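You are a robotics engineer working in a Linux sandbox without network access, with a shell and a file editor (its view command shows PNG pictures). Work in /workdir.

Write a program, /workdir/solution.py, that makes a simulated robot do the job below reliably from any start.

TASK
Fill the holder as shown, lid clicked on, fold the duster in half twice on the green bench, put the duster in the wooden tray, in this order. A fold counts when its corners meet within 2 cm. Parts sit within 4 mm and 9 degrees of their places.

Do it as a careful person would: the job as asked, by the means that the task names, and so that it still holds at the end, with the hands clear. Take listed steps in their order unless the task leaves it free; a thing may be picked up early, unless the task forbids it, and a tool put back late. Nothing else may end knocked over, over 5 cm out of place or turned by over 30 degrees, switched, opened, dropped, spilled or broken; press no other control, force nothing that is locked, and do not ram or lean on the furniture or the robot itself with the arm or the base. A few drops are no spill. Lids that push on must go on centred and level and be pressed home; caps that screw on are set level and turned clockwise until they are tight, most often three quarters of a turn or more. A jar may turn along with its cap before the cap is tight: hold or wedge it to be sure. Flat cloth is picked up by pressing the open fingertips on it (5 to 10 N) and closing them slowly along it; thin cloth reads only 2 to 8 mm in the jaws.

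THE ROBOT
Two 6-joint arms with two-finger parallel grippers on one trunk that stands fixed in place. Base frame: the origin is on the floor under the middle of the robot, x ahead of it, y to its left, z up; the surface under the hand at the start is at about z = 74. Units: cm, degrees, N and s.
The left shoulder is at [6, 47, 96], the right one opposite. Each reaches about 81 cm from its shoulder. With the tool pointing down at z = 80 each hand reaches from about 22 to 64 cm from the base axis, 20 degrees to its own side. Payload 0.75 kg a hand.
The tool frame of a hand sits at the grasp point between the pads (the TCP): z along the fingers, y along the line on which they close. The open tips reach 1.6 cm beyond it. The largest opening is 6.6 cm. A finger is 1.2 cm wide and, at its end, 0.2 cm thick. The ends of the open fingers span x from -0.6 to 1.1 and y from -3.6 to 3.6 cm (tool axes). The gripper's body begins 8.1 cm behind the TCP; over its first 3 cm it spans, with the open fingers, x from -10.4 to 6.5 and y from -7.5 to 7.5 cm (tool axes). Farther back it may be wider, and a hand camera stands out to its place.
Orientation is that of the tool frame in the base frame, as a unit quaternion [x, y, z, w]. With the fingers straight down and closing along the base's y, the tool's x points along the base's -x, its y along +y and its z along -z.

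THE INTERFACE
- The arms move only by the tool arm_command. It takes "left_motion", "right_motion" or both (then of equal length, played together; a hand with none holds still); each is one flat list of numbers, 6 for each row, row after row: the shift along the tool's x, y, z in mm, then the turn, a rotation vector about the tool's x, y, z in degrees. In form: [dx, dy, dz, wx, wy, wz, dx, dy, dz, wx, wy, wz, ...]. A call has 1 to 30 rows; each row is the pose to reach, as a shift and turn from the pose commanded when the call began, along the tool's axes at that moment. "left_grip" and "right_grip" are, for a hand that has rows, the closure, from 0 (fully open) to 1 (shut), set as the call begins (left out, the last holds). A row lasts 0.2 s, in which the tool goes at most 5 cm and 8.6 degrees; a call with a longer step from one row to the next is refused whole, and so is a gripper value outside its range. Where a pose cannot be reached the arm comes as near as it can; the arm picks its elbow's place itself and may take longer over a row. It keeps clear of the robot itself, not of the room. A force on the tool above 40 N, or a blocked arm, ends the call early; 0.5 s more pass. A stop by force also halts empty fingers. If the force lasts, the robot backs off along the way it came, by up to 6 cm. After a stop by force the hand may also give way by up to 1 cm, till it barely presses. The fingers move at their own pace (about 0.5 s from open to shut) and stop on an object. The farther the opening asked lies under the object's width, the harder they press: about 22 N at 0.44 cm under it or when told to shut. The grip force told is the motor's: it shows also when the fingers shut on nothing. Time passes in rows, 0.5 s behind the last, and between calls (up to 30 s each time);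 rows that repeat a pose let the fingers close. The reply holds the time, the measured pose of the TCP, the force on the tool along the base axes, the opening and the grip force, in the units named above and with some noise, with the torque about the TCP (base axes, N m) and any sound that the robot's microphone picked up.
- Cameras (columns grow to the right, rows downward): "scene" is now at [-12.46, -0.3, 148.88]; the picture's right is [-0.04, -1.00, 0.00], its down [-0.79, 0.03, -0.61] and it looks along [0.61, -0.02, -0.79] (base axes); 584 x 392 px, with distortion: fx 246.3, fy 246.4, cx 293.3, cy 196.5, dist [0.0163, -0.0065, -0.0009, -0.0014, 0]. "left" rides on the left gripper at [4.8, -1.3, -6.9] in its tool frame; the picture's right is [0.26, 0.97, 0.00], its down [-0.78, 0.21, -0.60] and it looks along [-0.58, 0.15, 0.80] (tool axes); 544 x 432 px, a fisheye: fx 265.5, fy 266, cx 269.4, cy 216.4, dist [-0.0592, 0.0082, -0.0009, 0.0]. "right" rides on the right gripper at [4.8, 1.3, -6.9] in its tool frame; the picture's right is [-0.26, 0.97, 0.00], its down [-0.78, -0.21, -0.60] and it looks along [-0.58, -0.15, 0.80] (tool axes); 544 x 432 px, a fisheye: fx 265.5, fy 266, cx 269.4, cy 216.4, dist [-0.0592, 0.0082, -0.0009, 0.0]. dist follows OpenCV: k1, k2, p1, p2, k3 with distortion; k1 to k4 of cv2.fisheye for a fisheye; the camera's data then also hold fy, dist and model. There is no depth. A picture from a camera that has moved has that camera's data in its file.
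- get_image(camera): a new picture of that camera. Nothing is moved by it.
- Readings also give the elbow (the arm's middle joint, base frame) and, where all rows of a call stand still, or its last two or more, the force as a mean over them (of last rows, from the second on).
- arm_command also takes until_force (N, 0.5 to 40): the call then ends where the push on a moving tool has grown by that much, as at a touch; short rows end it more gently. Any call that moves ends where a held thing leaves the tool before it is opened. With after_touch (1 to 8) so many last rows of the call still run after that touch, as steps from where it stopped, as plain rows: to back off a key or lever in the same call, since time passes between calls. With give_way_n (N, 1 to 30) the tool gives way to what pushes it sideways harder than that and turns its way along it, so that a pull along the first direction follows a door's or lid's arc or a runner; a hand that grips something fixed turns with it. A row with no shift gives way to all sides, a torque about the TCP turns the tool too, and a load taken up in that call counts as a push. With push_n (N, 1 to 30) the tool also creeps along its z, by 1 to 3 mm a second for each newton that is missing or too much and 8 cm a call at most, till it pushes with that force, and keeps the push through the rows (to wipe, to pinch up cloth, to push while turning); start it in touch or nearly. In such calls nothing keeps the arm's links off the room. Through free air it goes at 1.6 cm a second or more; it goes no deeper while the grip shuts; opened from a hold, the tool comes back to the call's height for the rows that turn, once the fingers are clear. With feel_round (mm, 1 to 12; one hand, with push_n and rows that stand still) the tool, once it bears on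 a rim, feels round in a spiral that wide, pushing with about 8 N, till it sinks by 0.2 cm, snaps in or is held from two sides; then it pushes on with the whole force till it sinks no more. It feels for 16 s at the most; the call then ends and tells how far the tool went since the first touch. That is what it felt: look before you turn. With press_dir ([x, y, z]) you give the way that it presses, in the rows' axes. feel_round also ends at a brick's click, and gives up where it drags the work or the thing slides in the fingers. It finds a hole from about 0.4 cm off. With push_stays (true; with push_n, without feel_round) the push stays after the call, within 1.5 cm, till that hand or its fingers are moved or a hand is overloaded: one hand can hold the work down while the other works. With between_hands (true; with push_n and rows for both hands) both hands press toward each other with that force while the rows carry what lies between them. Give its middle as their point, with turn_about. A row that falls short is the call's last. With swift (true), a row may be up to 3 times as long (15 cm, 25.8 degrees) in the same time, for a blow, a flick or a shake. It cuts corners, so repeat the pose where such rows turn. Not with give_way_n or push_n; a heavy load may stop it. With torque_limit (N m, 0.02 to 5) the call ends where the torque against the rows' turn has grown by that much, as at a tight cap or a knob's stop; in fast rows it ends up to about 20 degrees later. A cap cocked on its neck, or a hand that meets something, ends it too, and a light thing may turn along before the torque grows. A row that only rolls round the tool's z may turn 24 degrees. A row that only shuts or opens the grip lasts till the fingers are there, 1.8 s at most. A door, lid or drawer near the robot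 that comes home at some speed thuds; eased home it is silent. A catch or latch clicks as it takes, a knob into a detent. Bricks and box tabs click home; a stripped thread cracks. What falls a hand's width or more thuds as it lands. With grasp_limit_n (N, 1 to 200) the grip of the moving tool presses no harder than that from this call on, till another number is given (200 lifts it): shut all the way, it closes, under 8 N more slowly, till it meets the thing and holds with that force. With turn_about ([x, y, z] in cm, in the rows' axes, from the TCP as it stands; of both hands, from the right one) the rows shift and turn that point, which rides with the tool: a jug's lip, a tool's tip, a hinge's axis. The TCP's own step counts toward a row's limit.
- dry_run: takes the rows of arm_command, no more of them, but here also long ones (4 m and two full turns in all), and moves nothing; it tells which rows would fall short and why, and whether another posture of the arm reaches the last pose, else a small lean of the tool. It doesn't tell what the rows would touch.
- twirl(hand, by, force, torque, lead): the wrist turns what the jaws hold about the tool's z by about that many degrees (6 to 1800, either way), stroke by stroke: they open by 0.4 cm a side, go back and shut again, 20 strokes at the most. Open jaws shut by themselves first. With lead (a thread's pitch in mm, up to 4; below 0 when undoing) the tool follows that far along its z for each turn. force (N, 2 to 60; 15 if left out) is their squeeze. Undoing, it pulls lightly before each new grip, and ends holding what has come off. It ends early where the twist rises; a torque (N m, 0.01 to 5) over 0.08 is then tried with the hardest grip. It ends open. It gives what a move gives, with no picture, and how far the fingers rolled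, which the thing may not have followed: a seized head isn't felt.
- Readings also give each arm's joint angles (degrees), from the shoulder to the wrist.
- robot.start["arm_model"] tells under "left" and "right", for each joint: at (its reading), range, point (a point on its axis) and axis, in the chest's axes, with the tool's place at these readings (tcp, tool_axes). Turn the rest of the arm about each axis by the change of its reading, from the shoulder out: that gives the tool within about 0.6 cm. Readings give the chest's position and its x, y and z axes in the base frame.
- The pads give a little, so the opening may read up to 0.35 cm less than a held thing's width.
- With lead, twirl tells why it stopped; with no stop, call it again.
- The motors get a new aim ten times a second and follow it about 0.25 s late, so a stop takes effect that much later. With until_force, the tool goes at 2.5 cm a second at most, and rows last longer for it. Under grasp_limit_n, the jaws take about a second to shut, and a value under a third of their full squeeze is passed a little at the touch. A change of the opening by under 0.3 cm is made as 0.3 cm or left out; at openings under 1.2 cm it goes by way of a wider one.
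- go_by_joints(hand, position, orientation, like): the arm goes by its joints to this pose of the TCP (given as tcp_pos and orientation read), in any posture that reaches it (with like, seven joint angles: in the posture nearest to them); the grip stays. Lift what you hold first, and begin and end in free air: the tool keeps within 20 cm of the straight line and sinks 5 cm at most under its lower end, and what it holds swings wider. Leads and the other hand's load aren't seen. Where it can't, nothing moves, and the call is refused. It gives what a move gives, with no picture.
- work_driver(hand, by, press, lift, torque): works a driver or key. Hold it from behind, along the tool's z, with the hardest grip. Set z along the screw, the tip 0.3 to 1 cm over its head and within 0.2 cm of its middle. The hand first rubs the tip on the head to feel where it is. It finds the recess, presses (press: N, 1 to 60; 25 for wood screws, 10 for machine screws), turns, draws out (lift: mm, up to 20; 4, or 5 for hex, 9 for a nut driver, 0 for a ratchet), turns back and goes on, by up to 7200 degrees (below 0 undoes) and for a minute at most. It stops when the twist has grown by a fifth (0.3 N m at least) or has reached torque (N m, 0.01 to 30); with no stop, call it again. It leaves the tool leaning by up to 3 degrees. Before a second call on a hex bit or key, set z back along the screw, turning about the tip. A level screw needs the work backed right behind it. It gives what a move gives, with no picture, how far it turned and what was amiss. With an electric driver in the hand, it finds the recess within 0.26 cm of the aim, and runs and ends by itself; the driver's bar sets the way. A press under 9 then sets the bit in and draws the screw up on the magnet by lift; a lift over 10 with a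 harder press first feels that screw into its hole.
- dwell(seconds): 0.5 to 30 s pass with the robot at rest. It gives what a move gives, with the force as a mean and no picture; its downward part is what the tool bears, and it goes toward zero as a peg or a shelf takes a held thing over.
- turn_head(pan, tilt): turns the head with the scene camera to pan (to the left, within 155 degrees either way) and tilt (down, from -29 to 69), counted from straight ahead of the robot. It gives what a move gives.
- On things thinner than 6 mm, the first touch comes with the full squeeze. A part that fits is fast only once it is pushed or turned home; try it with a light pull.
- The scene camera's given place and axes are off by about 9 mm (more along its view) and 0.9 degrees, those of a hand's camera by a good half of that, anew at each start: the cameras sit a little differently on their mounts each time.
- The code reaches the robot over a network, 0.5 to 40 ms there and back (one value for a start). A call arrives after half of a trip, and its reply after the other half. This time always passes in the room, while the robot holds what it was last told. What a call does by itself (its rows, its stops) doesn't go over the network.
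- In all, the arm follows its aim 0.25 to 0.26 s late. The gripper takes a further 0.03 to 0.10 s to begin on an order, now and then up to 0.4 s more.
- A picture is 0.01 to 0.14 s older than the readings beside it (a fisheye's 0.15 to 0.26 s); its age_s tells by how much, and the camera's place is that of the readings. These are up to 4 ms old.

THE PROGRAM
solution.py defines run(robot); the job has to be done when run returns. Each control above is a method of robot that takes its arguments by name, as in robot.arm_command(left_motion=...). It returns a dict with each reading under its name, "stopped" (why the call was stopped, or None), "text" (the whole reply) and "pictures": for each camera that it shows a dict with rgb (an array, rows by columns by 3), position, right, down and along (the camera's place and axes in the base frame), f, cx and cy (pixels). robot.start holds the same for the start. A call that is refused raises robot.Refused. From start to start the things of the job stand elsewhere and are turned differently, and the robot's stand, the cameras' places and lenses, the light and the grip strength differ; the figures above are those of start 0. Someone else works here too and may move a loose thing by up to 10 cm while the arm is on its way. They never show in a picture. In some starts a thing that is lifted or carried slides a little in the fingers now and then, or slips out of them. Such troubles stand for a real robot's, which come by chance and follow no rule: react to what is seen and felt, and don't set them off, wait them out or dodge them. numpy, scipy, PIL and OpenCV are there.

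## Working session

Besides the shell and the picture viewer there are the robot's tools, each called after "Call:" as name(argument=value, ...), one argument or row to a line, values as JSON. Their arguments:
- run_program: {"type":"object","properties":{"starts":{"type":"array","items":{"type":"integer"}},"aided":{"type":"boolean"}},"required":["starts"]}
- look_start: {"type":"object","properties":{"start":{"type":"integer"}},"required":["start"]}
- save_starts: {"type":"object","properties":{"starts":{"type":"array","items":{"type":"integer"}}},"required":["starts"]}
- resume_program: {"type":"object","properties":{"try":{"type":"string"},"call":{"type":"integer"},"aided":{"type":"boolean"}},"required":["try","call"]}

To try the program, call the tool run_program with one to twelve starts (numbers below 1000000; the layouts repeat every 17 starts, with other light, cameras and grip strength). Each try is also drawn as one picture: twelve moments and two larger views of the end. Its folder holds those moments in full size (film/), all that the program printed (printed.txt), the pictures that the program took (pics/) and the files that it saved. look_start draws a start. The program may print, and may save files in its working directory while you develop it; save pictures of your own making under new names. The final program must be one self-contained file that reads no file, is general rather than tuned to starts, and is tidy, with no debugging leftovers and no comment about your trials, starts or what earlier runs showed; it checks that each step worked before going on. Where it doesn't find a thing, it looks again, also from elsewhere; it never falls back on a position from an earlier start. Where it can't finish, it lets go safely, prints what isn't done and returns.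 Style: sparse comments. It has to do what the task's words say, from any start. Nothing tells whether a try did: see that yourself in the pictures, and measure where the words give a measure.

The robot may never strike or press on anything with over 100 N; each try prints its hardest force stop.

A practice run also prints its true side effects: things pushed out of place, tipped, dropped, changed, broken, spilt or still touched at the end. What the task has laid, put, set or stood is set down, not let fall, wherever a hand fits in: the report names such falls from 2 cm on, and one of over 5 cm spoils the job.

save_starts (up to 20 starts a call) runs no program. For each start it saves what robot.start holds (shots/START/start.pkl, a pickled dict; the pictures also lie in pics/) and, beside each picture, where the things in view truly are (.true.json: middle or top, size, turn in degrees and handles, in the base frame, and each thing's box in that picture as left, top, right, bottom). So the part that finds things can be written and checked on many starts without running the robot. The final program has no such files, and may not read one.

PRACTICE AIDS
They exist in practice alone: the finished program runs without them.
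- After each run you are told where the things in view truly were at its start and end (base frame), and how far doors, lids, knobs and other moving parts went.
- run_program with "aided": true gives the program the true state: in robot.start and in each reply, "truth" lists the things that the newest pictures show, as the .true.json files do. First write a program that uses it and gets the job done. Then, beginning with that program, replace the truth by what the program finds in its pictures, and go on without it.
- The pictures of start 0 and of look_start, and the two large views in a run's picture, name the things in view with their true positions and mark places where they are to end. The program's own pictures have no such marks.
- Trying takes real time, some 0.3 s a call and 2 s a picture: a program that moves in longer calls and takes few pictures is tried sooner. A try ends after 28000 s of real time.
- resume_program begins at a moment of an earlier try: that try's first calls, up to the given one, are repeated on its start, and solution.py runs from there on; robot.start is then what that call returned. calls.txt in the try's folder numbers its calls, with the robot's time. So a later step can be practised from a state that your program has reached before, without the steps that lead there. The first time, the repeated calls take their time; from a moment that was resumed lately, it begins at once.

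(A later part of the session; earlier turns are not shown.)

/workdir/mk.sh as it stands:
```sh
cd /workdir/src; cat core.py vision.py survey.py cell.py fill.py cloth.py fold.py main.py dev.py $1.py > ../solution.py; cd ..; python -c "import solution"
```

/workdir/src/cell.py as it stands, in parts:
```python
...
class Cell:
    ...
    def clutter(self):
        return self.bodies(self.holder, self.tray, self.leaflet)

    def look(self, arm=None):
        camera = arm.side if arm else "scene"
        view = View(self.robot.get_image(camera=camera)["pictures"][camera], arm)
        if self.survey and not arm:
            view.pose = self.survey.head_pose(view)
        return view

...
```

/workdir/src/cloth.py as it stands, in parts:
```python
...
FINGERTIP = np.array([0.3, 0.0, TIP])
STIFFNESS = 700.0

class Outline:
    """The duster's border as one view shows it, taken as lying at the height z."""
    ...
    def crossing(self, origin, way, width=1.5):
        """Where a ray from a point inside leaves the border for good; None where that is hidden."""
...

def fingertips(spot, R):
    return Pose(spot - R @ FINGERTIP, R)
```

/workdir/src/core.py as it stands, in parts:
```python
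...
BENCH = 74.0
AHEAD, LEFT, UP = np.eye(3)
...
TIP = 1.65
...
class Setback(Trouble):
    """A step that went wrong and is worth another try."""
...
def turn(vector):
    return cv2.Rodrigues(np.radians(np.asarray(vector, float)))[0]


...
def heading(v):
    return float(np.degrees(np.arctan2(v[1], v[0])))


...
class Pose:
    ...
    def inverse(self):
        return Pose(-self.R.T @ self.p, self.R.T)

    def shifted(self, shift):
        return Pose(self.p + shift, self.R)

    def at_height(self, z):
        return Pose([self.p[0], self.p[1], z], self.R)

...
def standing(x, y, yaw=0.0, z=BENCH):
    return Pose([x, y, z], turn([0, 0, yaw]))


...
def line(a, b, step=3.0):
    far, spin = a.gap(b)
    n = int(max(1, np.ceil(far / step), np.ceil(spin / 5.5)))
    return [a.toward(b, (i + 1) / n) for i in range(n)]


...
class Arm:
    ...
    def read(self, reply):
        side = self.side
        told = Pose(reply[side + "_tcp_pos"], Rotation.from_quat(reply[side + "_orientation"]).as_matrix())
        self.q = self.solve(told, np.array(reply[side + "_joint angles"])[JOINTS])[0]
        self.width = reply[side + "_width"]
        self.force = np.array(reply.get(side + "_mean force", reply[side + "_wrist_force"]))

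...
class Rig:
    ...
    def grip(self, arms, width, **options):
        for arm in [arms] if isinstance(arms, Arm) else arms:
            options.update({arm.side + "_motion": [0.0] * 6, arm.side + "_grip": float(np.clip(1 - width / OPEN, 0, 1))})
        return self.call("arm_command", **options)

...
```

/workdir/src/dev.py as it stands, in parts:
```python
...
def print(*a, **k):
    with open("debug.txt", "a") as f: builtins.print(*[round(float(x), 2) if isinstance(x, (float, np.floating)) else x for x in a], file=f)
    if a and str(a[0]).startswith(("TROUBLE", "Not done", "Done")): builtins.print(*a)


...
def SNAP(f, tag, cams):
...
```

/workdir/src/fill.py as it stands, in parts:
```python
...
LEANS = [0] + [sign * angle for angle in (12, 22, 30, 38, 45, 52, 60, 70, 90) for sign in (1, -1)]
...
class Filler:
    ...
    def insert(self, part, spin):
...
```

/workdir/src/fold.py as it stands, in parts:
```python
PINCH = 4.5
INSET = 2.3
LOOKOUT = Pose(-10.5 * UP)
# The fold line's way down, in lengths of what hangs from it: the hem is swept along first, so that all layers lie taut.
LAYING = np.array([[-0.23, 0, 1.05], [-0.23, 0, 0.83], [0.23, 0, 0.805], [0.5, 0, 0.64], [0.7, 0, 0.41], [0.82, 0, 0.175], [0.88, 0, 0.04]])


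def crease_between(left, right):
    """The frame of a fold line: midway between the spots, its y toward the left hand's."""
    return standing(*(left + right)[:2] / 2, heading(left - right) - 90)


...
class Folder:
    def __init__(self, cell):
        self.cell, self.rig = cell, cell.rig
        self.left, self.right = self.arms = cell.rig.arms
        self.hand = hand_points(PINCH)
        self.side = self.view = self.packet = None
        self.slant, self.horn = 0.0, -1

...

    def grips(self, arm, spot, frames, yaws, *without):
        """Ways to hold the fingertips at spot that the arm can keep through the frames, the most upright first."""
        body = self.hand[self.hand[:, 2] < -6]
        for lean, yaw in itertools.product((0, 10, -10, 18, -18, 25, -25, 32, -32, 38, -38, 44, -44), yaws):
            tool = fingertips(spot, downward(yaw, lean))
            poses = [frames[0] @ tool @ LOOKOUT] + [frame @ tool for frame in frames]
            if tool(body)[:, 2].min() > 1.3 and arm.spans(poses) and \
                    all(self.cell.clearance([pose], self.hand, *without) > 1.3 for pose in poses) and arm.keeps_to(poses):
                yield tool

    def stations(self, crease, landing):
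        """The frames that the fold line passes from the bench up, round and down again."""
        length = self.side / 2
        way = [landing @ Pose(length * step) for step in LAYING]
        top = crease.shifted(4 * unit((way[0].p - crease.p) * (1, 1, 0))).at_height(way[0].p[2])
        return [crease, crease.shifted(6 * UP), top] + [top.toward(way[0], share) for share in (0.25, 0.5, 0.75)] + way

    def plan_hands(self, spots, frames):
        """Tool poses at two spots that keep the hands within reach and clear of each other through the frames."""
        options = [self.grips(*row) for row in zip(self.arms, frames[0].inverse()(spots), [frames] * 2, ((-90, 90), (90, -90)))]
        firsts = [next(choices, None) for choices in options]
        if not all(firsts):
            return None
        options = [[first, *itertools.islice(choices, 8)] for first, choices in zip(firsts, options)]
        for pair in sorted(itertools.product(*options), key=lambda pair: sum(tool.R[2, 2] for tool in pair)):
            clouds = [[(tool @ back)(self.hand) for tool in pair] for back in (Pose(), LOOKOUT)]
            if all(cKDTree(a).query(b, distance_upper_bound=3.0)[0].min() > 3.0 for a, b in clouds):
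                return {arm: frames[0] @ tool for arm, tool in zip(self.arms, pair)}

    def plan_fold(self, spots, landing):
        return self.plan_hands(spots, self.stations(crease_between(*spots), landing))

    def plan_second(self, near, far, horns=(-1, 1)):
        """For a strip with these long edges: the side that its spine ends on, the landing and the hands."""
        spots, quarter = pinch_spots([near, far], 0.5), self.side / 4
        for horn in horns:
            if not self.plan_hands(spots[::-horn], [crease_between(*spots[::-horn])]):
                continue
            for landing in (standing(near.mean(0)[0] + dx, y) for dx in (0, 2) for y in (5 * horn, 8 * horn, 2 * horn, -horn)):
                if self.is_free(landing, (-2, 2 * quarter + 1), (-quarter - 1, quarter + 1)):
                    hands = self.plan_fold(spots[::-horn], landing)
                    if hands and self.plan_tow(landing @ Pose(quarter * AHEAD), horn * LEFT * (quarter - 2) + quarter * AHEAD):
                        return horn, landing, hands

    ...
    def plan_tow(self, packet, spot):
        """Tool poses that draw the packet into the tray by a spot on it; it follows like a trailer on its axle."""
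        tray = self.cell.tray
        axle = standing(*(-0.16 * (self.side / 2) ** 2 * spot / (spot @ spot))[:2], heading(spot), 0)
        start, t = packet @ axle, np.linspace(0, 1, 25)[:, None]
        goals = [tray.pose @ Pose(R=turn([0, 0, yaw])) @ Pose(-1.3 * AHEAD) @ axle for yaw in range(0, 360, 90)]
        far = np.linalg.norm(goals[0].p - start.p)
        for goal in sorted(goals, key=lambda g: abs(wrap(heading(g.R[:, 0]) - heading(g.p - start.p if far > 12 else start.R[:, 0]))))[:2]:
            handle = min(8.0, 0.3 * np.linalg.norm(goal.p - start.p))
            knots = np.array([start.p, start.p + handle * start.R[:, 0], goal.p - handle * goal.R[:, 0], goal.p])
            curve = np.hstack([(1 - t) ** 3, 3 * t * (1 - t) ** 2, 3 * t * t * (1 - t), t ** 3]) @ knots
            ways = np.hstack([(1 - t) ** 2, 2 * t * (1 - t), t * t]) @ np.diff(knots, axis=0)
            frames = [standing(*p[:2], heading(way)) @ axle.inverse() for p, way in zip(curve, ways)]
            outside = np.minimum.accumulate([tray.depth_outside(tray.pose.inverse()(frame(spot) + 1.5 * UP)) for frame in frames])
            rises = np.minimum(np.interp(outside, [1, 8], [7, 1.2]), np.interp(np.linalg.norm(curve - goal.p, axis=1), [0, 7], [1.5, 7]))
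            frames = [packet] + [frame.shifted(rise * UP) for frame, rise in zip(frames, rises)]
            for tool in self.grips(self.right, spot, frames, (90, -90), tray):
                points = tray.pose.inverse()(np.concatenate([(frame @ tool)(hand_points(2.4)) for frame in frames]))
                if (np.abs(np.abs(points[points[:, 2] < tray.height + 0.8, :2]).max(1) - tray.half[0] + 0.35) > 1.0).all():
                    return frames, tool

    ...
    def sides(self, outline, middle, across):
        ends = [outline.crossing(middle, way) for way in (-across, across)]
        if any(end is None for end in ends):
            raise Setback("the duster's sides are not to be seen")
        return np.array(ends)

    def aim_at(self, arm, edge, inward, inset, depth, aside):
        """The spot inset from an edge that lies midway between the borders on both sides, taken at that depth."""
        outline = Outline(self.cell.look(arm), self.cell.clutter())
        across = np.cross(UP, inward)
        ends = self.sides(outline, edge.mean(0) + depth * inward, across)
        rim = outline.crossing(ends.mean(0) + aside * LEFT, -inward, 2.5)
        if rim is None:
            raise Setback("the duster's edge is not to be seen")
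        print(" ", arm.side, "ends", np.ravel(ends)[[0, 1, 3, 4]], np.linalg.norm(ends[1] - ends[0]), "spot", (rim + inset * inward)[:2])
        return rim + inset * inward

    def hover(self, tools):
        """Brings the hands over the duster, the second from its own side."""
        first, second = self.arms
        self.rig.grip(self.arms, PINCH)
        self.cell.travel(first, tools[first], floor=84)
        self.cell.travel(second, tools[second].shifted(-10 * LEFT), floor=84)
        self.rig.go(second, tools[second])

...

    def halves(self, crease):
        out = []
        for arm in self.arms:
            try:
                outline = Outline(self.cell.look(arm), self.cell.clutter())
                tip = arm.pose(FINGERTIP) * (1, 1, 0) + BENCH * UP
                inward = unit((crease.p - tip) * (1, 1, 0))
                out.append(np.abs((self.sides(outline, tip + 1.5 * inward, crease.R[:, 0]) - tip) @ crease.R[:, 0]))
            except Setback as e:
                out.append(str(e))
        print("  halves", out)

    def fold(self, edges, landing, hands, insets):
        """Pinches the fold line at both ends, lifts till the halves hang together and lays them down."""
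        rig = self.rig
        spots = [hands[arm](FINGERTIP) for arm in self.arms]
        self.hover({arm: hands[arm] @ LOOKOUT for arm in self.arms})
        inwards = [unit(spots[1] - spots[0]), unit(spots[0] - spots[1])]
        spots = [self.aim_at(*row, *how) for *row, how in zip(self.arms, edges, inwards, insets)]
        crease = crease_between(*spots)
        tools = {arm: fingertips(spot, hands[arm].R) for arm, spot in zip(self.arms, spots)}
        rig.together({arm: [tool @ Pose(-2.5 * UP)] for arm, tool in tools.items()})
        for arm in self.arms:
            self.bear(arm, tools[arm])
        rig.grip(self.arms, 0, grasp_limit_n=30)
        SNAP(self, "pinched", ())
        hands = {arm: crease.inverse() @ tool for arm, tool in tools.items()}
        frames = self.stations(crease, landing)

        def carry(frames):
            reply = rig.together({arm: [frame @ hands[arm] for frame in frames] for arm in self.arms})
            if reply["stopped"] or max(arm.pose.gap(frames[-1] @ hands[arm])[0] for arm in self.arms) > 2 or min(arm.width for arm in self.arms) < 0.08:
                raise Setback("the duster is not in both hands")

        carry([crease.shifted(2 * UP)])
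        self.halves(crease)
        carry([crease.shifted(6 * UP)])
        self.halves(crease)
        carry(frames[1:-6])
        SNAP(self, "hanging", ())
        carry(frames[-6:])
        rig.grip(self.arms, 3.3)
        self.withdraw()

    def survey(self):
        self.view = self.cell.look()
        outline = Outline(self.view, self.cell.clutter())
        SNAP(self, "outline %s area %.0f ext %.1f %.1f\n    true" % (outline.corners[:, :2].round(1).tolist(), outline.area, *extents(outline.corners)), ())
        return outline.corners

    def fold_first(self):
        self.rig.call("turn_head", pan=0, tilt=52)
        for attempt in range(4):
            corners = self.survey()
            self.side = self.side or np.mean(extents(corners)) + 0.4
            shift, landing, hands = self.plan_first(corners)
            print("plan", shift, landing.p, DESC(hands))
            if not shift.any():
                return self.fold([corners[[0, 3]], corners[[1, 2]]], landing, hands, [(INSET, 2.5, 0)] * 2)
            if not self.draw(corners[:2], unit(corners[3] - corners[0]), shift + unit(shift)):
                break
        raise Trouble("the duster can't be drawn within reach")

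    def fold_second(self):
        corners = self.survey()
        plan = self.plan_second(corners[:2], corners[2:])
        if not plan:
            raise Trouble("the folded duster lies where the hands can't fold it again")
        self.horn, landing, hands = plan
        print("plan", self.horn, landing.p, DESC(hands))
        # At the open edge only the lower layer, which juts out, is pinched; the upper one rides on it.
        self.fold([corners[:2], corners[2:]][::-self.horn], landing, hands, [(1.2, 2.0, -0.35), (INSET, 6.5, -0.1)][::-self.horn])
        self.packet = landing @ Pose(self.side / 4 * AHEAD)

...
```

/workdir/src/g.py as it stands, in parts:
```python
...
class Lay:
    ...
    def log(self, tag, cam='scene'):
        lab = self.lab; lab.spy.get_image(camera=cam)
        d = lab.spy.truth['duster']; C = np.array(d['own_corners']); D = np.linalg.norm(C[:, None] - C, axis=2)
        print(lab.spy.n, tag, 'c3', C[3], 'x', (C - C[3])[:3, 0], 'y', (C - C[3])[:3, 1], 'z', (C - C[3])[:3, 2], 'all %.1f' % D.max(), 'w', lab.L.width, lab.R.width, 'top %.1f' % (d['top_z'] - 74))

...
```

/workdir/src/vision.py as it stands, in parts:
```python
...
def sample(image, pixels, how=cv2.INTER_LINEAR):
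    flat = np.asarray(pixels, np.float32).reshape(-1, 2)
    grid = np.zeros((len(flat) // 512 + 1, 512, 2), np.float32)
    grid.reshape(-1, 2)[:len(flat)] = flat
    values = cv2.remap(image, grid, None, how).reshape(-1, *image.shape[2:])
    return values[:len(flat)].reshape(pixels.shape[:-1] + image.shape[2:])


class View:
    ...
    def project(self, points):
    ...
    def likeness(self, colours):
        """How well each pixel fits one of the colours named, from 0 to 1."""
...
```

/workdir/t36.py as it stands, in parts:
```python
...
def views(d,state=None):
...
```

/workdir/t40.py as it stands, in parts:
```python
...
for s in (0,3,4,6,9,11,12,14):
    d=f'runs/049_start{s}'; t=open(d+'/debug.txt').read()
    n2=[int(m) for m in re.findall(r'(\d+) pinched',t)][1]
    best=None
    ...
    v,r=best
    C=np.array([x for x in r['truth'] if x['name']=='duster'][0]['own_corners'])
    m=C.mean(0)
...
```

View /workdir/pics/a.png

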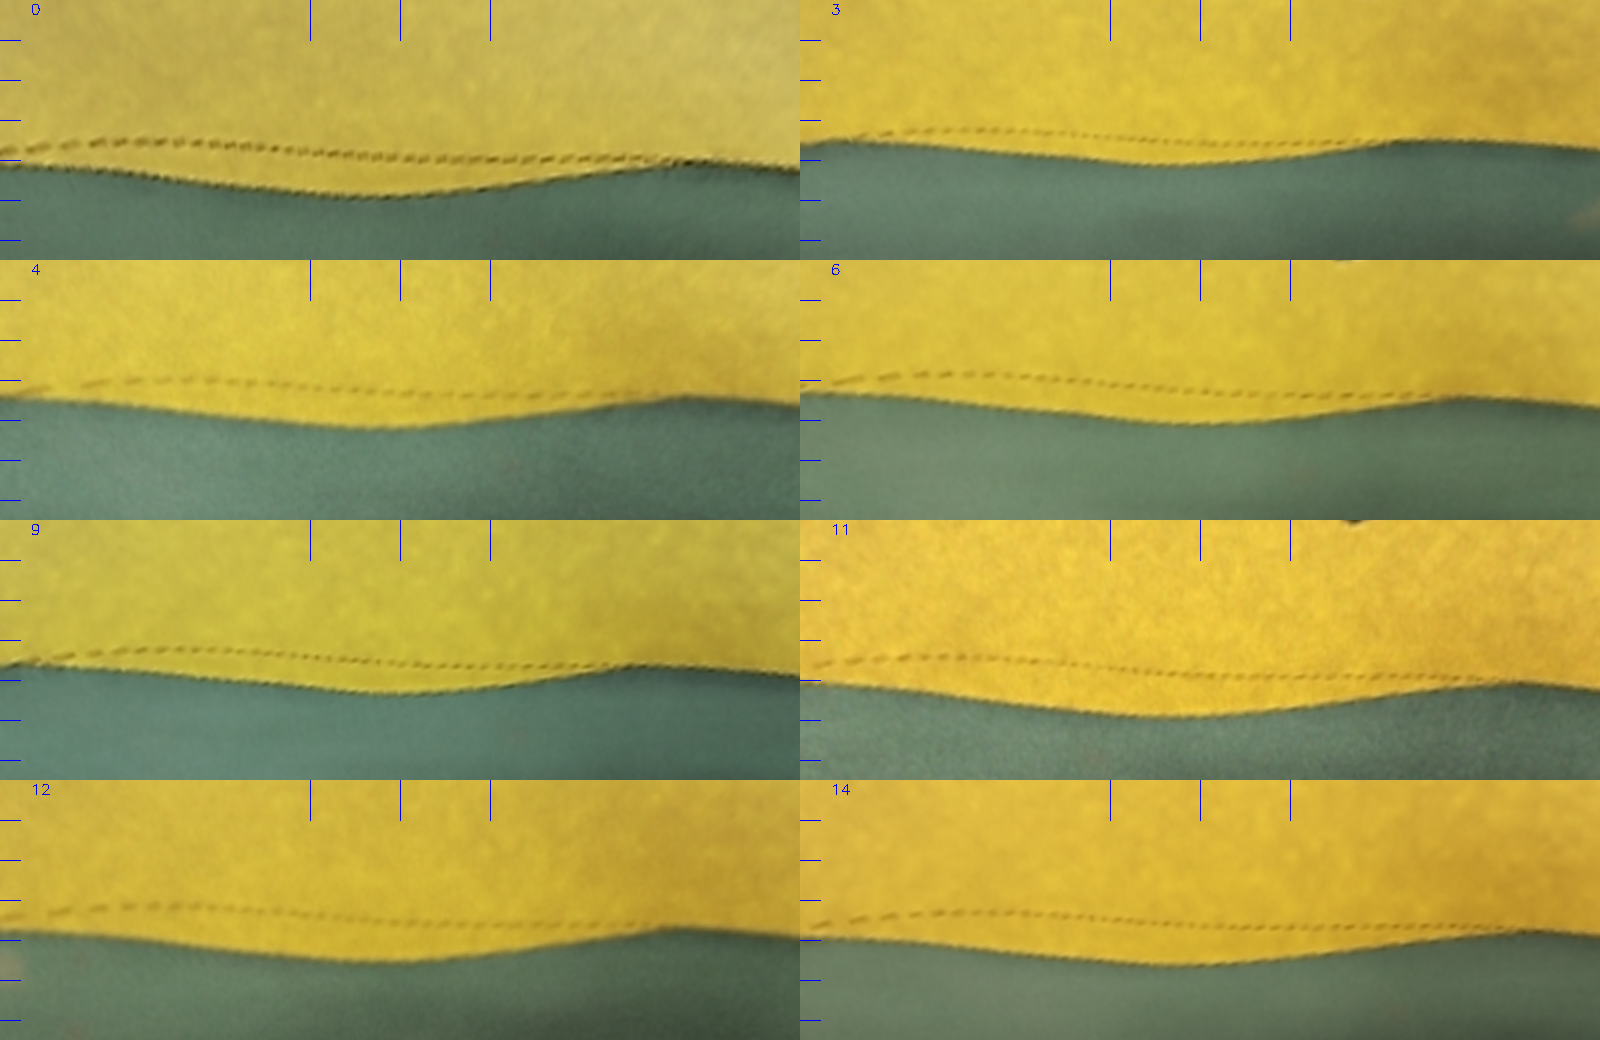

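```bash
cd /workdir && cp src/fold.py src/fold_049.py && python - <<'EOF'
import re
s=open('src/fold.py').read()
s=s.replace('''# The fold line's way down, in lengths of what hangs from it: the hem is swept along first, so that all layers lie taut.
LAYING = np.array([[-0.23, 0, 1.05], [-0.23, 0, 0.83], [0.23, 0, 0.805], [0.5, 0, 0.64], [0.7, 0, 0.41], [0.82, 0, 0.175], [0.88, 0, 0.04]])
''','''NEAREST = 21.5
''')
s=s.replace('''    def grips(self, arm, spot, frames, yaws, *without):
        """Ways to hold the fingertips at spot that the arm can keep through the frames, the most upright first."""
        body = self.hand[self.hand[:, 2] < -6]
        for lean, yaw in itertools.product((0, 10, -10, 18, -18, 25, -25, 32, -32, 38, -38, 44, -44), yaws):
''','''    def grips(self, arm, spot, frames, ways, *without):
        """Those ways (lean and yaw) to hold the fingertips at spot that the arm can keep through the frames."""
        body = self.hand[self.hand[:, 2] < -6]
        for lean, yaw in ways:
''')
s=s.replace('''        length = self.side / 2
        way = [landing @ Pose(length * step) for step in LAYING]
''','''        drop = self.side / 2 - 2
        # The hem is drawn over the bench's edge, or else swept along the bench, so that all layers lie taut.
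        x, z = (self.brink - 3, drop - 5) if self.brink - 2 > NEAREST else (NEAREST, drop + 0.8)
        start, end = np.array([x - landing.p[0], 0, z]), np.array([drop - 2, 0, 4.0])
        way = [landing @ Pose(start + (end - start) * (t, 0, t ** 1.8)) for t in np.linspace(0, 1, 5)]
        way.insert(0, way[0].at_height(BENCH + drop + 2.8))
''')
s=s.replace('''    def plan_hands(self, spots, frames):
        """Tool poses at two spots that keep the hands within reach and clear of each other through the frames."""
        options = [self.grips(*row) for row in zip(self.arms, frames[0].inverse()(spots), [frames] * 2, ((-90, 90), (90, -90)))]
''','''    def plan_hands(self, spots, frames, heeled=None):
        """Tool poses at two spots that keep the hands within reach and clear of each other through the frames."""
        ways = [itertools.product((25, 32, 18), [yaw]) if arm is heeled else itertools.product(LEANS, (yaw, -yaw))
                for arm, yaw in zip(self.arms, (-90, 90))]
        options = [self.grips(arm, spot, frames, way) for arm, spot, way in zip(self.arms, frames[0].inverse()(spots), ways)]
''')
s=s.replace('''        for pair in sorted(itertools.product(*options), key=lambda pair: sum(tool.R[2, 2] for tool in pair)):
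''','''        for ranks in sorted(itertools.product(*(range(len(choices)) for choices in options)), key=sum):
            pair = [choices[rank] for choices, rank in zip(options, ranks)]
''')
s=s.replace('''    def plan_fold(self, spots, landing):
        return self.plan_hands(spots, self.stations(crease_between(*spots), landing))
''','''    def plan_fold(self, spots, landing, heeled=None):
        return self.plan_hands(spots, self.stations(crease_between(*spots), landing), heeled)
''')
s=s.replace('''            if not self.plan_hands(spots[::-horn], [crease_between(*spots[::-horn])]):''','''            heeled = self.arms[::-horn][0]
            if not self.plan_hands(spots[::-horn], [crease_between(*spots[::-horn])], heeled):''')
s=s.replace("hands = self.plan_fold(spots[::-horn], landing)","hands = self.plan_fold(spots[::-horn], landing, heeled)")
s=s.replace("self.grips(self.right, spot, frames, (90, -90), tray)","self.grips(self.right, spot, frames, itertools.product(LEANS, (90, -90)), tray)")
s=s.replace("NEAREST = 21.5\n","LEANS = (0, 10, -10, 18, -18, 25, -25, 32, -32, 38, -38, 44, -44)\nNEAREST = 21.5\n")
s=s.replace("self.side = self.view = self.packet = None","self.side = self.brink = self.view = self.packet = None")
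a=s.index("    def aim_at(");b=s.index("    def hover(")
s=s[:a]+'''    def aim_at(self, arm, tool, edge, inward, depth):
        """The tool near an edge, midway between the borders on both sides as they run at that depth."""
        view = self.cell.look(arm)
        outline = Outline(view, self.cell.clutter())
        ends = self.sides(outline, edge.mean(0) + depth * inward, np.cross(UP, inward))
        rim = outline.crossing(ends.mean(0), -inward, 2.5)
        if rim is None:
            raise Setback("the duster's edge is not to be seen")
        print(" ", arm.side, "ends", np.ravel(ends)[[0, 1, 3, 4]], np.linalg.norm(ends[1] - ends[0]), "rim", rim[:2])
        if arm is not self.heeled:
            return fingertips(rim + INSET * inward, tool.R)
        # At the open edge only the lower layer, which juts out, is pinched; the upper one rides on it.
        frame = standing(*rim[:2], heading(inward))
        lower, upper = layer_edges(view, frame, (-PINCH / 2, PINCH / 2))
        depths = lower + np.clip((upper - lower - 0.1) / 2, 0.3, 0.7)
        print("  band", lower, upper - lower)
        R = turn([0, 0, np.clip(np.degrees((depths[0] - depths[1]) / PINCH), -4, 4)]) @ tool.R
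        return Pose(frame(depths.mean() * AHEAD) - R @ HEEL, R)

'''+s[b:]
s=s.replace("def fold(self, edges, landing, hands, insets):","def fold(self, edges, landing, hands, depths):")
s=s.replace('''        spots = [self.aim_at(*row, *how) for *row, how in zip(self.arms, edges, inwards, insets)]
        crease = crease_between(*spots)
        tools = {arm: fingertips(spot, hands[arm].R) for arm, spot in zip(self.arms, spots)}
''','''        tools = {arm: self.aim_at(arm, hands[arm], *row) for arm, *row in zip(self.arms, edges, inwards, depths)}
        crease = crease_between(*(tool(FINGERTIP) for tool in tools.values()))
''')
s=s.replace('''        rig.grip(self.arms, 0, grasp_limit_n=30)
        SNAP(self, "pinched", ())''','''        if self.heeled: self.cell.look(self.heeled)
        rig.grip(self.arms, 0, grasp_limit_n=30)
        SNAP(self, "pinched", ())''')
s=s.replace('''        carry([crease.shifted(2 * UP)])
        self.halves(crease)
        carry([crease.shifted(6 * UP)])
        self.halves(crease)
        carry(frames[1:-6])
        SNAP(self, "hanging", ())
        carry(frames[-6:])
''','''        carry([crease.shifted(3 * UP)])
        if self.heeled: self.cell.look(self.heeled)
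        carry(frames[1:-5])
        SNAP(self, "hanging", ())
        carry(frames[-5:])
''')
a=s.index("    def halves(");b=s.index("    def fold(")
s=s[:a]+s[b:]
s=s.replace("[(INSET, 2.5, 0)] * 2)","(2.5, 2.5))")
s=s.replace('''        # At the open edge only the lower layer, which juts out, is pinched; the upper one rides on it.
        self.fold([corners[:2], corners[2:]][::-self.horn], landing, hands, [(1.2, 2.0, -0.35), (INSET, 6.5, -0.1)][::-self.horn])
''','''        self.heeled = self.arms[::-self.horn][0]
        self.fold([corners[:2], corners[2:]][::-self.horn], landing, hands, (2.0, 6.5)[::-self.horn])
''')
s=s.replace("self.slant, self.horn = 0.0, -1","self.heeled, self.horn = None, -1")
s=s.replace('''        outline = Outline(self.view, self.cell.clutter())
        SNAP(''','''        self.brink = self.brink or bench_edge(self.view)
        outline = Outline(self.view, self.cell.clutter())
        SNAP(''')
open('src/fold.py','w').write(s)
s=open('src/cloth.py').read()
s=s.replace("STIFFNESS =","HEEL = np.array([0.78, 0.0, TIP])\nSTIFFNESS =")
s=s.replace("def fingertips(",'''def layer_edges(view, frame, places):
    """How far along the frame's x the lower and the upper layer begin, at these places along its y."""
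    step = 0.05
    xs, ys = np.arange(-1.5, 3.5, step), np.arange(-4, 4.01, 0.1)
    pixels = view.project(frame(np.dstack([*np.meshgrid(xs, ys), np.full((len(ys), len(xs)), 0.1)])))
    yellow = sample(view.tones @ np.float32([-0.6, 1, 0]), pixels)
    lower = xs[np.argmax(yellow > 0.5 * np.median(yellow[:, -20:]), 1)]
    lower = np.polyval(np.polyfit(ys, lower, 4), ys)
    # The upper layer's edge shows as a thin dark line.
    light = np.log(sample(view.lens["rgb"][..., :2].astype(np.float32).sum(2), pixels) + 20)
    dark = np.minimum(np.roll(light, 4, 1), np.roll(light, -4, 1)) - light
    dark[(xs < lower[:, None] + 0.3) | (xs > xs[-5])] = 0
    lines = [x + slope * ys for x in xs[20:-15] for slope in np.arange(-0.14, 0.15, 0.02)]
    scores = [dark[np.arange(len(ys)), np.clip(np.searchsorted(xs, line), 0, len(xs) - 1)].mean() for line in lines]
    print("  line score", round(max(scores), 3), round(np.percentile(scores, 90), 3)) if 0 else None
    upper = lines[np.argmax(scores)] if max(scores) > 0.008 else lower
    return np.interp(places, ys, lower), np.interp(places, ys, upper)


def bench_edge(view):
    """How far ahead the bench begins."""
    xs, ys = np.arange(12, 45, 0.25), np.arange(-20, 16)
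    green = sample(view.likeness("green yellow"), view.project(np.dstack([*np.meshgrid(xs, ys), np.full((len(ys), len(xs)), BENCH)])))
    return xs[np.argmax(np.cumsum((0.5 - green).mean(0)))]


def fingertips(''')
open('src/cloth.py','w').write(s)
EOF
sh mk.sh t_fold && cat > t41.py <<'EOF'
from t36 import *
import re,inspect
src=inspect.getsource(layer_edges).replace("if 0 else None","").replace("round(max(scores), 3), round(np.percentile(scores, 90), 3)","max(scores).round(3), np.percentile(scores,[75,90]).round(3)"); exec(src)
for s in (0,3,4,6,9,11,12,14):
    d=f'runs/049_start{s}'; t=open(d+'/debug.txt').read()
    n2=[int(m) for m in re.findall(r'(\d+) pinched',t)][1]
    E=[]
    for n,c,mk,r,cell in views(d):
        if c=='left' and n2-20<n<n2: best=(mk(),r)
        if c=='scene' and (38<n<44 or 68<n<75): E.append(bench_edge(mk()))
    v,r=best
    C=np.array([x for x in r['truth'] if x['name']=='duster'][0]['own_corners'])
    m=C.mean(0)
    lo,up=layer_edges(v,standing(m[0]-0.8,m[1]),(-2.25,0,2.25)); print(s,lo,up-lo,E)
    layer_edges(v,standing(m[0]+3,m[1]),(-2.25,0,2.25))
EOF
python t41.py
```

```text
  line score 0.129 [-0.01  0.  ]
0 [ 0.09 -0.11 -0.06] [0.72 1.01 1.05] [np.float64(24.0), np.float64(24.0)]
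  line score -0.002 [-0.01 -0.  ]
  line score 0.044 [0. 0.]
3 [0.92 0.72 0.8 ] [0.24 0.53 0.54] [np.float64(21.75), np.float64(21.75)]
  line score -0.002 [-0.01 -0.  ]
  line score 0.046 [0. 0.]
4 [0.85 0.65 0.74] [0.56 0.85 0.85] [np.float64(24.25), np.float64(24.25)]
  line score 0.002 [-0.01 -0.01]
  line score 0.054 [0. 0.]
6 [0.87 0.75 0.89] [0.54 0.8  0.8 ] [np.float64(24.0), np.float64(24.0)]
  line score 0.019 [-0.01 -0.  ]
  line score 0.064 [0. 0.]
9 [0.64 0.49 0.65] [0.48 0.76 0.74] [np.float64(24.0), np.float64(24.0)]
  line score 0.011 [-0.01 -0.  ]
  line score 0.044 [-0.  0.]
11 [ 0.12 -0.07 -0.01] [0.74 1.02 1.05] [np.float64(24.0), np.float64(24.0)]
  line score 0.013 [-0.01 -0.01]
  line score 0.041 [0. 0.]
12 [0.5  0.3  0.39] [0.67 1.   1.04] [np.float64(21.75), np.float64(21.75)]
  line score -0.0 [-0. -0.]
  line score 0.054 [0. 0.]
14 [0.4  0.21 0.3 ] [0.71 0.99 0.99] [np.float64(24.0), np.float64(24.0)]
  line score 0.006 [-0.01 -0.  ]
```

```bash
cd /workdir && sed -i '/line score/d; s/max(scores) > 0.008/max(scores) > 0.022/' src/cloth.py && sh mk.sh t_fold && cat > sum.sh <<'EOF'
for d in /workdir/runs/$1*; do echo "== $d"; awk '/^time/{f=1} f||/SETBACK|TROUBLE/' $d/debug.txt | grep -v "${X:-bear\|ends\|^landings\|outline\|^time\|^corner}" | sed 's/\.0\b//g' | cut -c1-${W:-150}; done
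EOF
```

```text
(no output)
```

Call:
run_program(
  starts=[0,3,4,9,12,14],
  aided=true,
)

```text
start 0: the program ran to its end; ended at 102 s after 41 calls; force stops 0; side effects: none; picture: runs/054_start0/film.png
truly, at the start (base frame, cm): polish tin middle [42.6, 28.0, 76.1], turned -127.0 degrees; lemon oil bottle middle [49.0, 45.1, 78.7], turned 162.0 degrees; round wax brush middle [49.6, 22.2, 79.6], turned -173.0 degrees; pale filler stick middle [43.6, 42.2, 77.1], turned 76.0 degrees; dark filler stick middle [29.1, 27.3, 77.1], turned -91.0 degrees; red lid middle [39.0, 18.1, 74.6], turned 103.0 degrees; duster middle [49.1, -3.8, 74.0], its own corners [[31.6, 14.1, 74.1], [31.5, -20.2, 74.1], [65.7, -21.0, 74.1], [65.8, 13.4, 74.1]], 100% lying open; green bench top [65.0, -3.0, 74.0], turned -90.0 degrees; wooden tray top [45.5, -36.4, 74.5], turned -105.0 degrees; wooden tray middle [45.5, -36.4, 75.5], turned -105.0 degrees; leaflet middle [80.7, 25.6, 87.3], turned -107.0 degrees
truly, at the end (base frame, cm): polish tin middle [42.6, 28.0, 76.1], turned -127.0 degrees; lemon oil bottle middle [49.0, 45.1, 78.7], turned 162.0 degrees; round wax brush middle [49.6, 22.2, 79.6], turned -173.0 degrees; pale filler stick middle [43.6, 42.2, 77.1], turned 76.0 degrees; dark filler stick middle [29.1, 27.3, 77.1], turned -91.0 degrees; red lid middle [39.0, 18.1, 74.6], turned 103.0 degrees; duster middle [49.1, -3.8, 74.0], its own corners [[31.6, 14.1, 74.1], [31.5, -20.2, 74.1], [65.7, -21.0, 74.1], [65.8, 13.4, 74.1]], 100% lying open; green bench top [65.0, -3.0, 74.0], turned -90.0 degrees; wooden tray top [45.5, -36.4, 74.5], turned -105.0 degrees; wooden tray middle [45.5, -36.4, 75.5], turned -105.0 degrees
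state filled.pkl 39
TROUBLE the duster lies where the hands can't fold it

start 3: the program ran to its end; ended at 48 s after 19 calls; force stops 0; side effects: none; picture: runs/054_start3/film.png
truly, at the start (base frame, cm): polish tin middle [36.4, 29.0, 76.1], turned -5.0 degrees; lemon oil bottle middle [26.7, 48.6, 78.7], turned 24.0 degrees; round wax brush middle [24.7, 40.5, 79.6], turned -137.0 degrees; pale filler stick middle [30.2, 33.5, 77.1], turned -83.0 degrees; dark filler stick middle [39.6, 57.8, 77.1], turned -53.0 degrees; red lid middle [27.3, 26.4, 74.6], turned 106.0 degrees; duster middle [39.9, 1.3, 74.0], its own corners [[20.8, 17.4, 74.1], [24.1, -16.8, 74.1], [58.1, -14.1, 74.1], [54.8, 20.0, 74.1]], 100% lying open; green bench top [60.0, 2.0, 74.0], turned -90.0 degrees; wooden tray middle [47.4, -35.8, 75.5], turned -75.0 degrees
truly, at the end (base frame, cm): polish tin middle [36.4, 29.0, 76.1], turned -5.0 degrees; lemon oil bottle middle [26.7, 48.6, 78.7], turned 24.0 degrees; round wax brush middle [24.7, 40.5, 79.6], turned -137.0 degrees; pale filler stick middle [30.2, 33.5, 77.1], turned -83.0 degrees; dark filler stick middle [39.6, 57.8, 77.1], turned -53.0 degrees; red lid middle [27.3, 26.4, 74.6], turned 106.0 degrees; duster middle [39.9, 1.3, 74.0], its own corners [[20.8, 17.4, 74.1], [24.1, -16.8, 74.1], [58.1, -14.1, 74.1], [54.8, 20.0, 74.1]], 100% lying open; green bench top [60.0, 2.0, 74.0], turned -90.0 degrees
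TROUBLE the right hand has no clear way to [33.8 13.9 92. ]

start 4: the program ran to its end; ended at 102 s after 41 calls; force stops 0; side effects: none; picture: runs/054_start4/film.png
truly, at the start (base frame, cm): polish tin middle [45.1, 20.2, 76.1], turned 174.0 degrees; lemon oil bottle middle [28.2, 36.7, 78.7], turned 114.0 degrees; round wax brush middle [55.0, 48.4, 79.6], turned 48.0 degrees; pale filler stick middle [42.3, 38.7, 77.1], turned -110.0 degrees; dark filler stick middle [47.3, 27.7, 77.1], turned 65.0 degrees; red lid middle [36.2, 23.6, 74.6], turned 104.0 degrees; duster middle [43.7, -6.0, 74.0], its own corners [[26.7, 12.4, 74.1], [25.7, -22.0, 74.1], [59.9, -23.5, 74.1], [60.7, 10.7, 74.1]], 100% lying open; green bench top [65.0, -3.0, 74.0], turned -90.0 degrees; wooden tray top [55.1, -39.1, 74.5], turned -94.0 degrees
truly, at the end (base frame, cm): polish tin middle [45.1, 20.2, 76.1], turned 174.0 degrees; lemon oil bottle middle [28.2, 36.7, 78.7], turned 114.0 degrees; round wax brush middle [55.0, 48.4, 79.6], turned 48.0 degrees; pale filler stick middle [42.3, 38.7, 77.1], turned -110.0 degrees; dark filler stick middle [47.3, 27.7, 77.1], turned 65.0 degrees; red lid middle [36.2, 23.6, 74.6], turned 104.0 degrees; duster middle [43.7, -6.0, 74.0], its own corners [[26.7, 12.4, 74.1], [25.7, -22.0, 74.1], [59.9, -23.5, 74.1], [60.7, 10.7, 74.1]], 100% lying open; green bench top [65.0, -3.0, 74.0], turned -90.0 degrees; wooden tray top [55.1, -39.1, 74.5], turned -94.0 degrees; wooden tray middle [55.1, -39.1, 75.5], turned -94.0 degrees
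state filled.pkl 39
TROUBLE the duster lies where the hands can't fold it

start 9: the program ran to its end; ended at 103 s after 41 calls; force stops 0; side effects: none; picture: runs/054_start9/film.png
truly, at the start (base frame, cm): polish tin middle [40.1, 29.4, 76.1], turned 36.0 degrees; lemon oil bottle middle [41.5, 17.8, 78.7], turned 180.0 degrees; round wax brush middle [41.0, 39.8, 79.6], turned -85.0 degrees; pale filler stick middle [32.5, 30.5, 77.1], turned -55.0 degrees; dark filler stick middle [47.7, 43.1, 77.1], turned 42.0 degrees; red lid middle [41.7, 47.8, 74.6], turned 80.0 degrees; duster middle [44.3, -3.4, 74.0], its own corners [[25.5, 13.2, 74.1], [28.0, -21.1, 74.1], [62.2, -19.3, 74.1], [59.7, 15.0, 74.1]], 100% lying open; green bench top [65.0, -3.0, 74.0], turned -90.0 degrees; wooden tray top [55.9, -44.2, 74.5], turned -75.0 degrees
truly, at the end (base frame, cm): polish tin middle [40.1, 29.4, 76.1], turned 36.0 degrees; lemon oil bottle middle [41.5, 17.8, 78.7], turned 180.0 degrees; round wax brush middle [41.0, 39.8, 79.6], turned -85.0 degrees; pale filler stick middle [32.5, 30.5, 77.1], turned -55.0 degrees; dark filler stick middle [47.7, 43.1, 77.1], turned 42.0 degrees; red lid middle [41.7, 47.8, 74.6], turned 80.0 degrees; duster middle [44.3, -3.4, 74.0], its own corners [[25.5, 13.2, 74.1], [28.0, -21.1, 74.1], [62.2, -19.3, 74.1], [59.7, 15.0, 74.1]], 100% lying open; green bench top [65.0, -3.0, 74.0], turned -90.0 degrees; wooden tray top [55.9, -44.2, 74.5], turned -75.0 degrees; wooden tray middle [55.9, -44.2, 75.5], turned -75.0 degrees
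state filled.pkl 39
TROUBLE the duster lies where the hands can't fold it

start 12: the program ran to its end; ended at 270 s after 117 calls; force stops 0; side effects: none; picture: runs/054_start12/film.png
truly, at the start (base frame, cm): polish tin middle [27.4, 36.7, 76.1], turned -134.0 degrees; lemon oil bottle middle [26.7, 26.8, 78.7], turned 75.0 degrees; round wax brush middle [38.6, 44.1, 79.6], turned 120.0 degrees; pale filler stick middle [32.4, 51.0, 77.1], turned -79.0 degrees; dark filler stick middle [37.2, 35.7, 77.1], turned 15.0 degrees; red lid middle [31.7, 19.6, 74.6], turned 16.0 degrees; duster middle [40.2, -0.9, 74.0], its own corners [[23.2, 17.5, 74.1], [22.2, -16.9, 74.1], [56.4, -18.5, 74.1], [57.2, 15.8, 74.1]], 100% lying open; green bench top [60.0, -3.0, 74.0], turned -90.0 degrees; wooden tray top [51.3, -44.4, 74.5], turned -96.0 degrees
truly, at the end (base frame, cm): polish tin middle [27.4, 36.7, 76.1], turned -134.0 degrees; lemon oil bottle middle [26.7, 26.8, 78.7], turned 75.0 degrees; round wax brush middle [38.6, 44.1, 79.6], turned 120.0 degrees; pale filler stick middle [32.4, 51.0, 77.1], turned -79.0 degrees; dark filler stick middle [37.2, 35.7, 77.1], turned 15.0 degrees; red lid middle [31.7, 19.6, 74.6], turned 16.0 degrees; duster middle [49.3, -44.4, 75.3], its own corners [[43.1, -35.7, 74.6], [41.5, -36.4, 74.8], [41.1, -35.8, 74.6], [42.2, -36.9, 74.6]], 25% lying open; green bench top [60.0, -3.0, 74.0], turned -90.0 degrees; wooden tray top [51.3, -44.4, 74.5], turned -96.0 degrees; wooden tray middle [51.3, -44.4, 75.5], turned -96.0 degrees
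state filled.pkl 40
state f1.pkl 65
state f2.pkl 97

start 14: the program ran to its end; ended at 103 s after 42 calls; force stops 0; side effects: none; picture: runs/054_start14/film.png
truly, at the start (base frame, cm): polish tin middle [42.9, 17.9, 76.1], turned -173.0 degrees; lemon oil bottle middle [39.8, 43.7, 78.7], turned 147.0 degrees; round wax brush middle [44.9, 34.7, 79.6], turned -68.0 degrees; pale filler stick middle [45.1, 24.0, 77.1], turned -115.0 degrees; dark filler stick middle [28.2, 32.2, 77.1], turned -125.0 degrees; red lid middle [37.4, 34.0, 74.6], turned -174.0 degrees; duster middle [47.0, -3.1, 74.0], its own corners [[29.7, 14.9, 74.1], [29.4, -19.5, 74.1], [63.5, -20.3, 74.1], [63.8, 14.0, 74.1]], 100% lying open; green bench top [65.0, -3.0, 74.0], turned -90.0 degrees; wooden tray top [44.2, -36.3, 74.5], turned -78.0 degrees
truly, at the end (base frame, cm): polish tin middle [42.9, 17.9, 76.1], turned -173.0 degrees; lemon oil bottle middle [39.8, 43.7, 78.7], turned 147.0 degrees; round wax brush middle [44.9, 34.7, 79.6], turned -68.0 degrees; pale filler stick middle [45.1, 24.0, 77.1], turned -115.0 degrees; dark filler stick middle [28.2, 32.2, 77.1], turned -125.0 degrees; red lid middle [37.4, 34.0, 74.6], turned -174.0 degrees; duster middle [47.0, -3.1, 74.0], its own corners [[29.7, 14.9, 74.1], [29.4, -19.5, 74.1], [63.5, -20.3, 74.1], [63.8, 14.0, 74.1]], 100% lying open; green bench top [65.0, -3.0, 74.0], turned -90.0 degrees; wooden tray top [44.2, -36.3, 74.5], turned -78.0 degrees; wooden tray middle [44.2, -36.3, 75.5], turned -78.0 degrees
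state filled.pkl 40
TROUBLE the duster lies where the hands can't fold it
```

```bash
cd /workdir; sh sum.sh 054
```

```text
== /workdir/runs/054_start0
    true [[31.6,14.1],[31.5,-20.2],[65.7,-21],[65.8,13.4]] top 74.4 w 6.6 6.6 pairs 34.2 all 48.9
TROUBLE the duster lies where the hands can't fold it
== /workdir/runs/054_start12
    true [[23.2,17.5],[22.2,-16.9],[56.4,-18.5],[57.2,15.8]] top 74.2 w 6.59 6.59 pairs 34.2 all 49
plan [0. 0. 0.] [29.5 -5.5 74. ] [(-92, 0), (88, 0)]
56 pinched [[25.2,17.4],[24.5,-17],[54.4,-18.3],[55,16]] top 75.7 w 0.49 0.19 pairs 29.9 all 46.1
59 hanging [[20.5,12.7,76.9],[21.1,-21.6,76.8],[21.9,-22.5,76.8],[21.2,11.7,77]] top 93.7 w 0.19 0.19 pairs 1.2 all 35.2
    true [[28.6,12.9],[29.2,-21.6,74.2],[29.7,-22.4],[29,11.9]] top 75.5 w 3.29 3.29 pairs 1.1 all 35.3
plan -1 [29.12 -5.   74.  ] [(-1, 25), (-1, 0)]
  band [0.3  0.04] [1.26 1.6 ]
86 pinched [[28.3,10.6,74.2],[29.2,-19.5,74.2],[29.4,-20.4],[28.6,9.8]] top 77 w 0.22 0.27 pairs 0.9 all 31
91 hanging [[22.2,3.3,76.9],[18.4,1.3,77.7],[19.8,1.8,76.7],[21.7,2.8,76.6]] top 94 w 0.19 0.16 pairs 1.8 all 4.4
    true [[29.6,3],[27.6,2.4,74.2],[27.5,3],[28.9,1.8]] top 78.4 w 3.29 3.27 pairs 1.4 all 2.1
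108 horn [[30,2.4],[28.1,1.4,74.2],[27.9,2],[29.3,1.1]] top 76.7 w 3.29 0.32 pairs 1.5 all 2.1
111 towed [[43.2,-36.1,74.6],[41.5,-36.9,74.8],[41.2,-36.3,74.6],[42.3,-37.3,74.6]] top 77.5 w 3.29 0.3 pairs 1.5 all 2
    true [[43.1,-35.7,74.6],[41.5,-36.4,74.8],[41.1,-35.8,74.6],[42.2,-36.9,74.6]] top 77.3 w 3.29 2.4 pairs 1.5 all 2
in tray [[-9.1, 7.6], [-9.2, -9], [6.8, -8.7], [8.1, 6.8]]
== /workdir/runs/054_start14
    true [[29.7,14.9],[29.4,-19.5],[63.5,-20.3],[63.8,14]] top 74.2 w 6.59 6.59 pairs 34.1 all 48.8
TROUBLE the duster lies where the hands can't fold it
== /workdir/runs/054_start3
TROUBLE the right hand has no clear way to [33.8 13.9 92. ]
== /workdir/runs/054_start4
    true [[26.7,12.4],[25.7,-22],[59.9,-23.5],[60.7,10.7]] top 74.2 w 6.59 6.59 pairs 34.2 all 48.9
TROUBLE the duster lies where the hands can't fold it
== /workdir/runs/054_start9
    true [[25.5,13.2],[28,-21.1],[62.2,-19.3],[59.7,15]] top 74.2 w 6.6 6.6 pairs 34.2 all 49
TROUBLE the duster lies where the hands can't fold it
```

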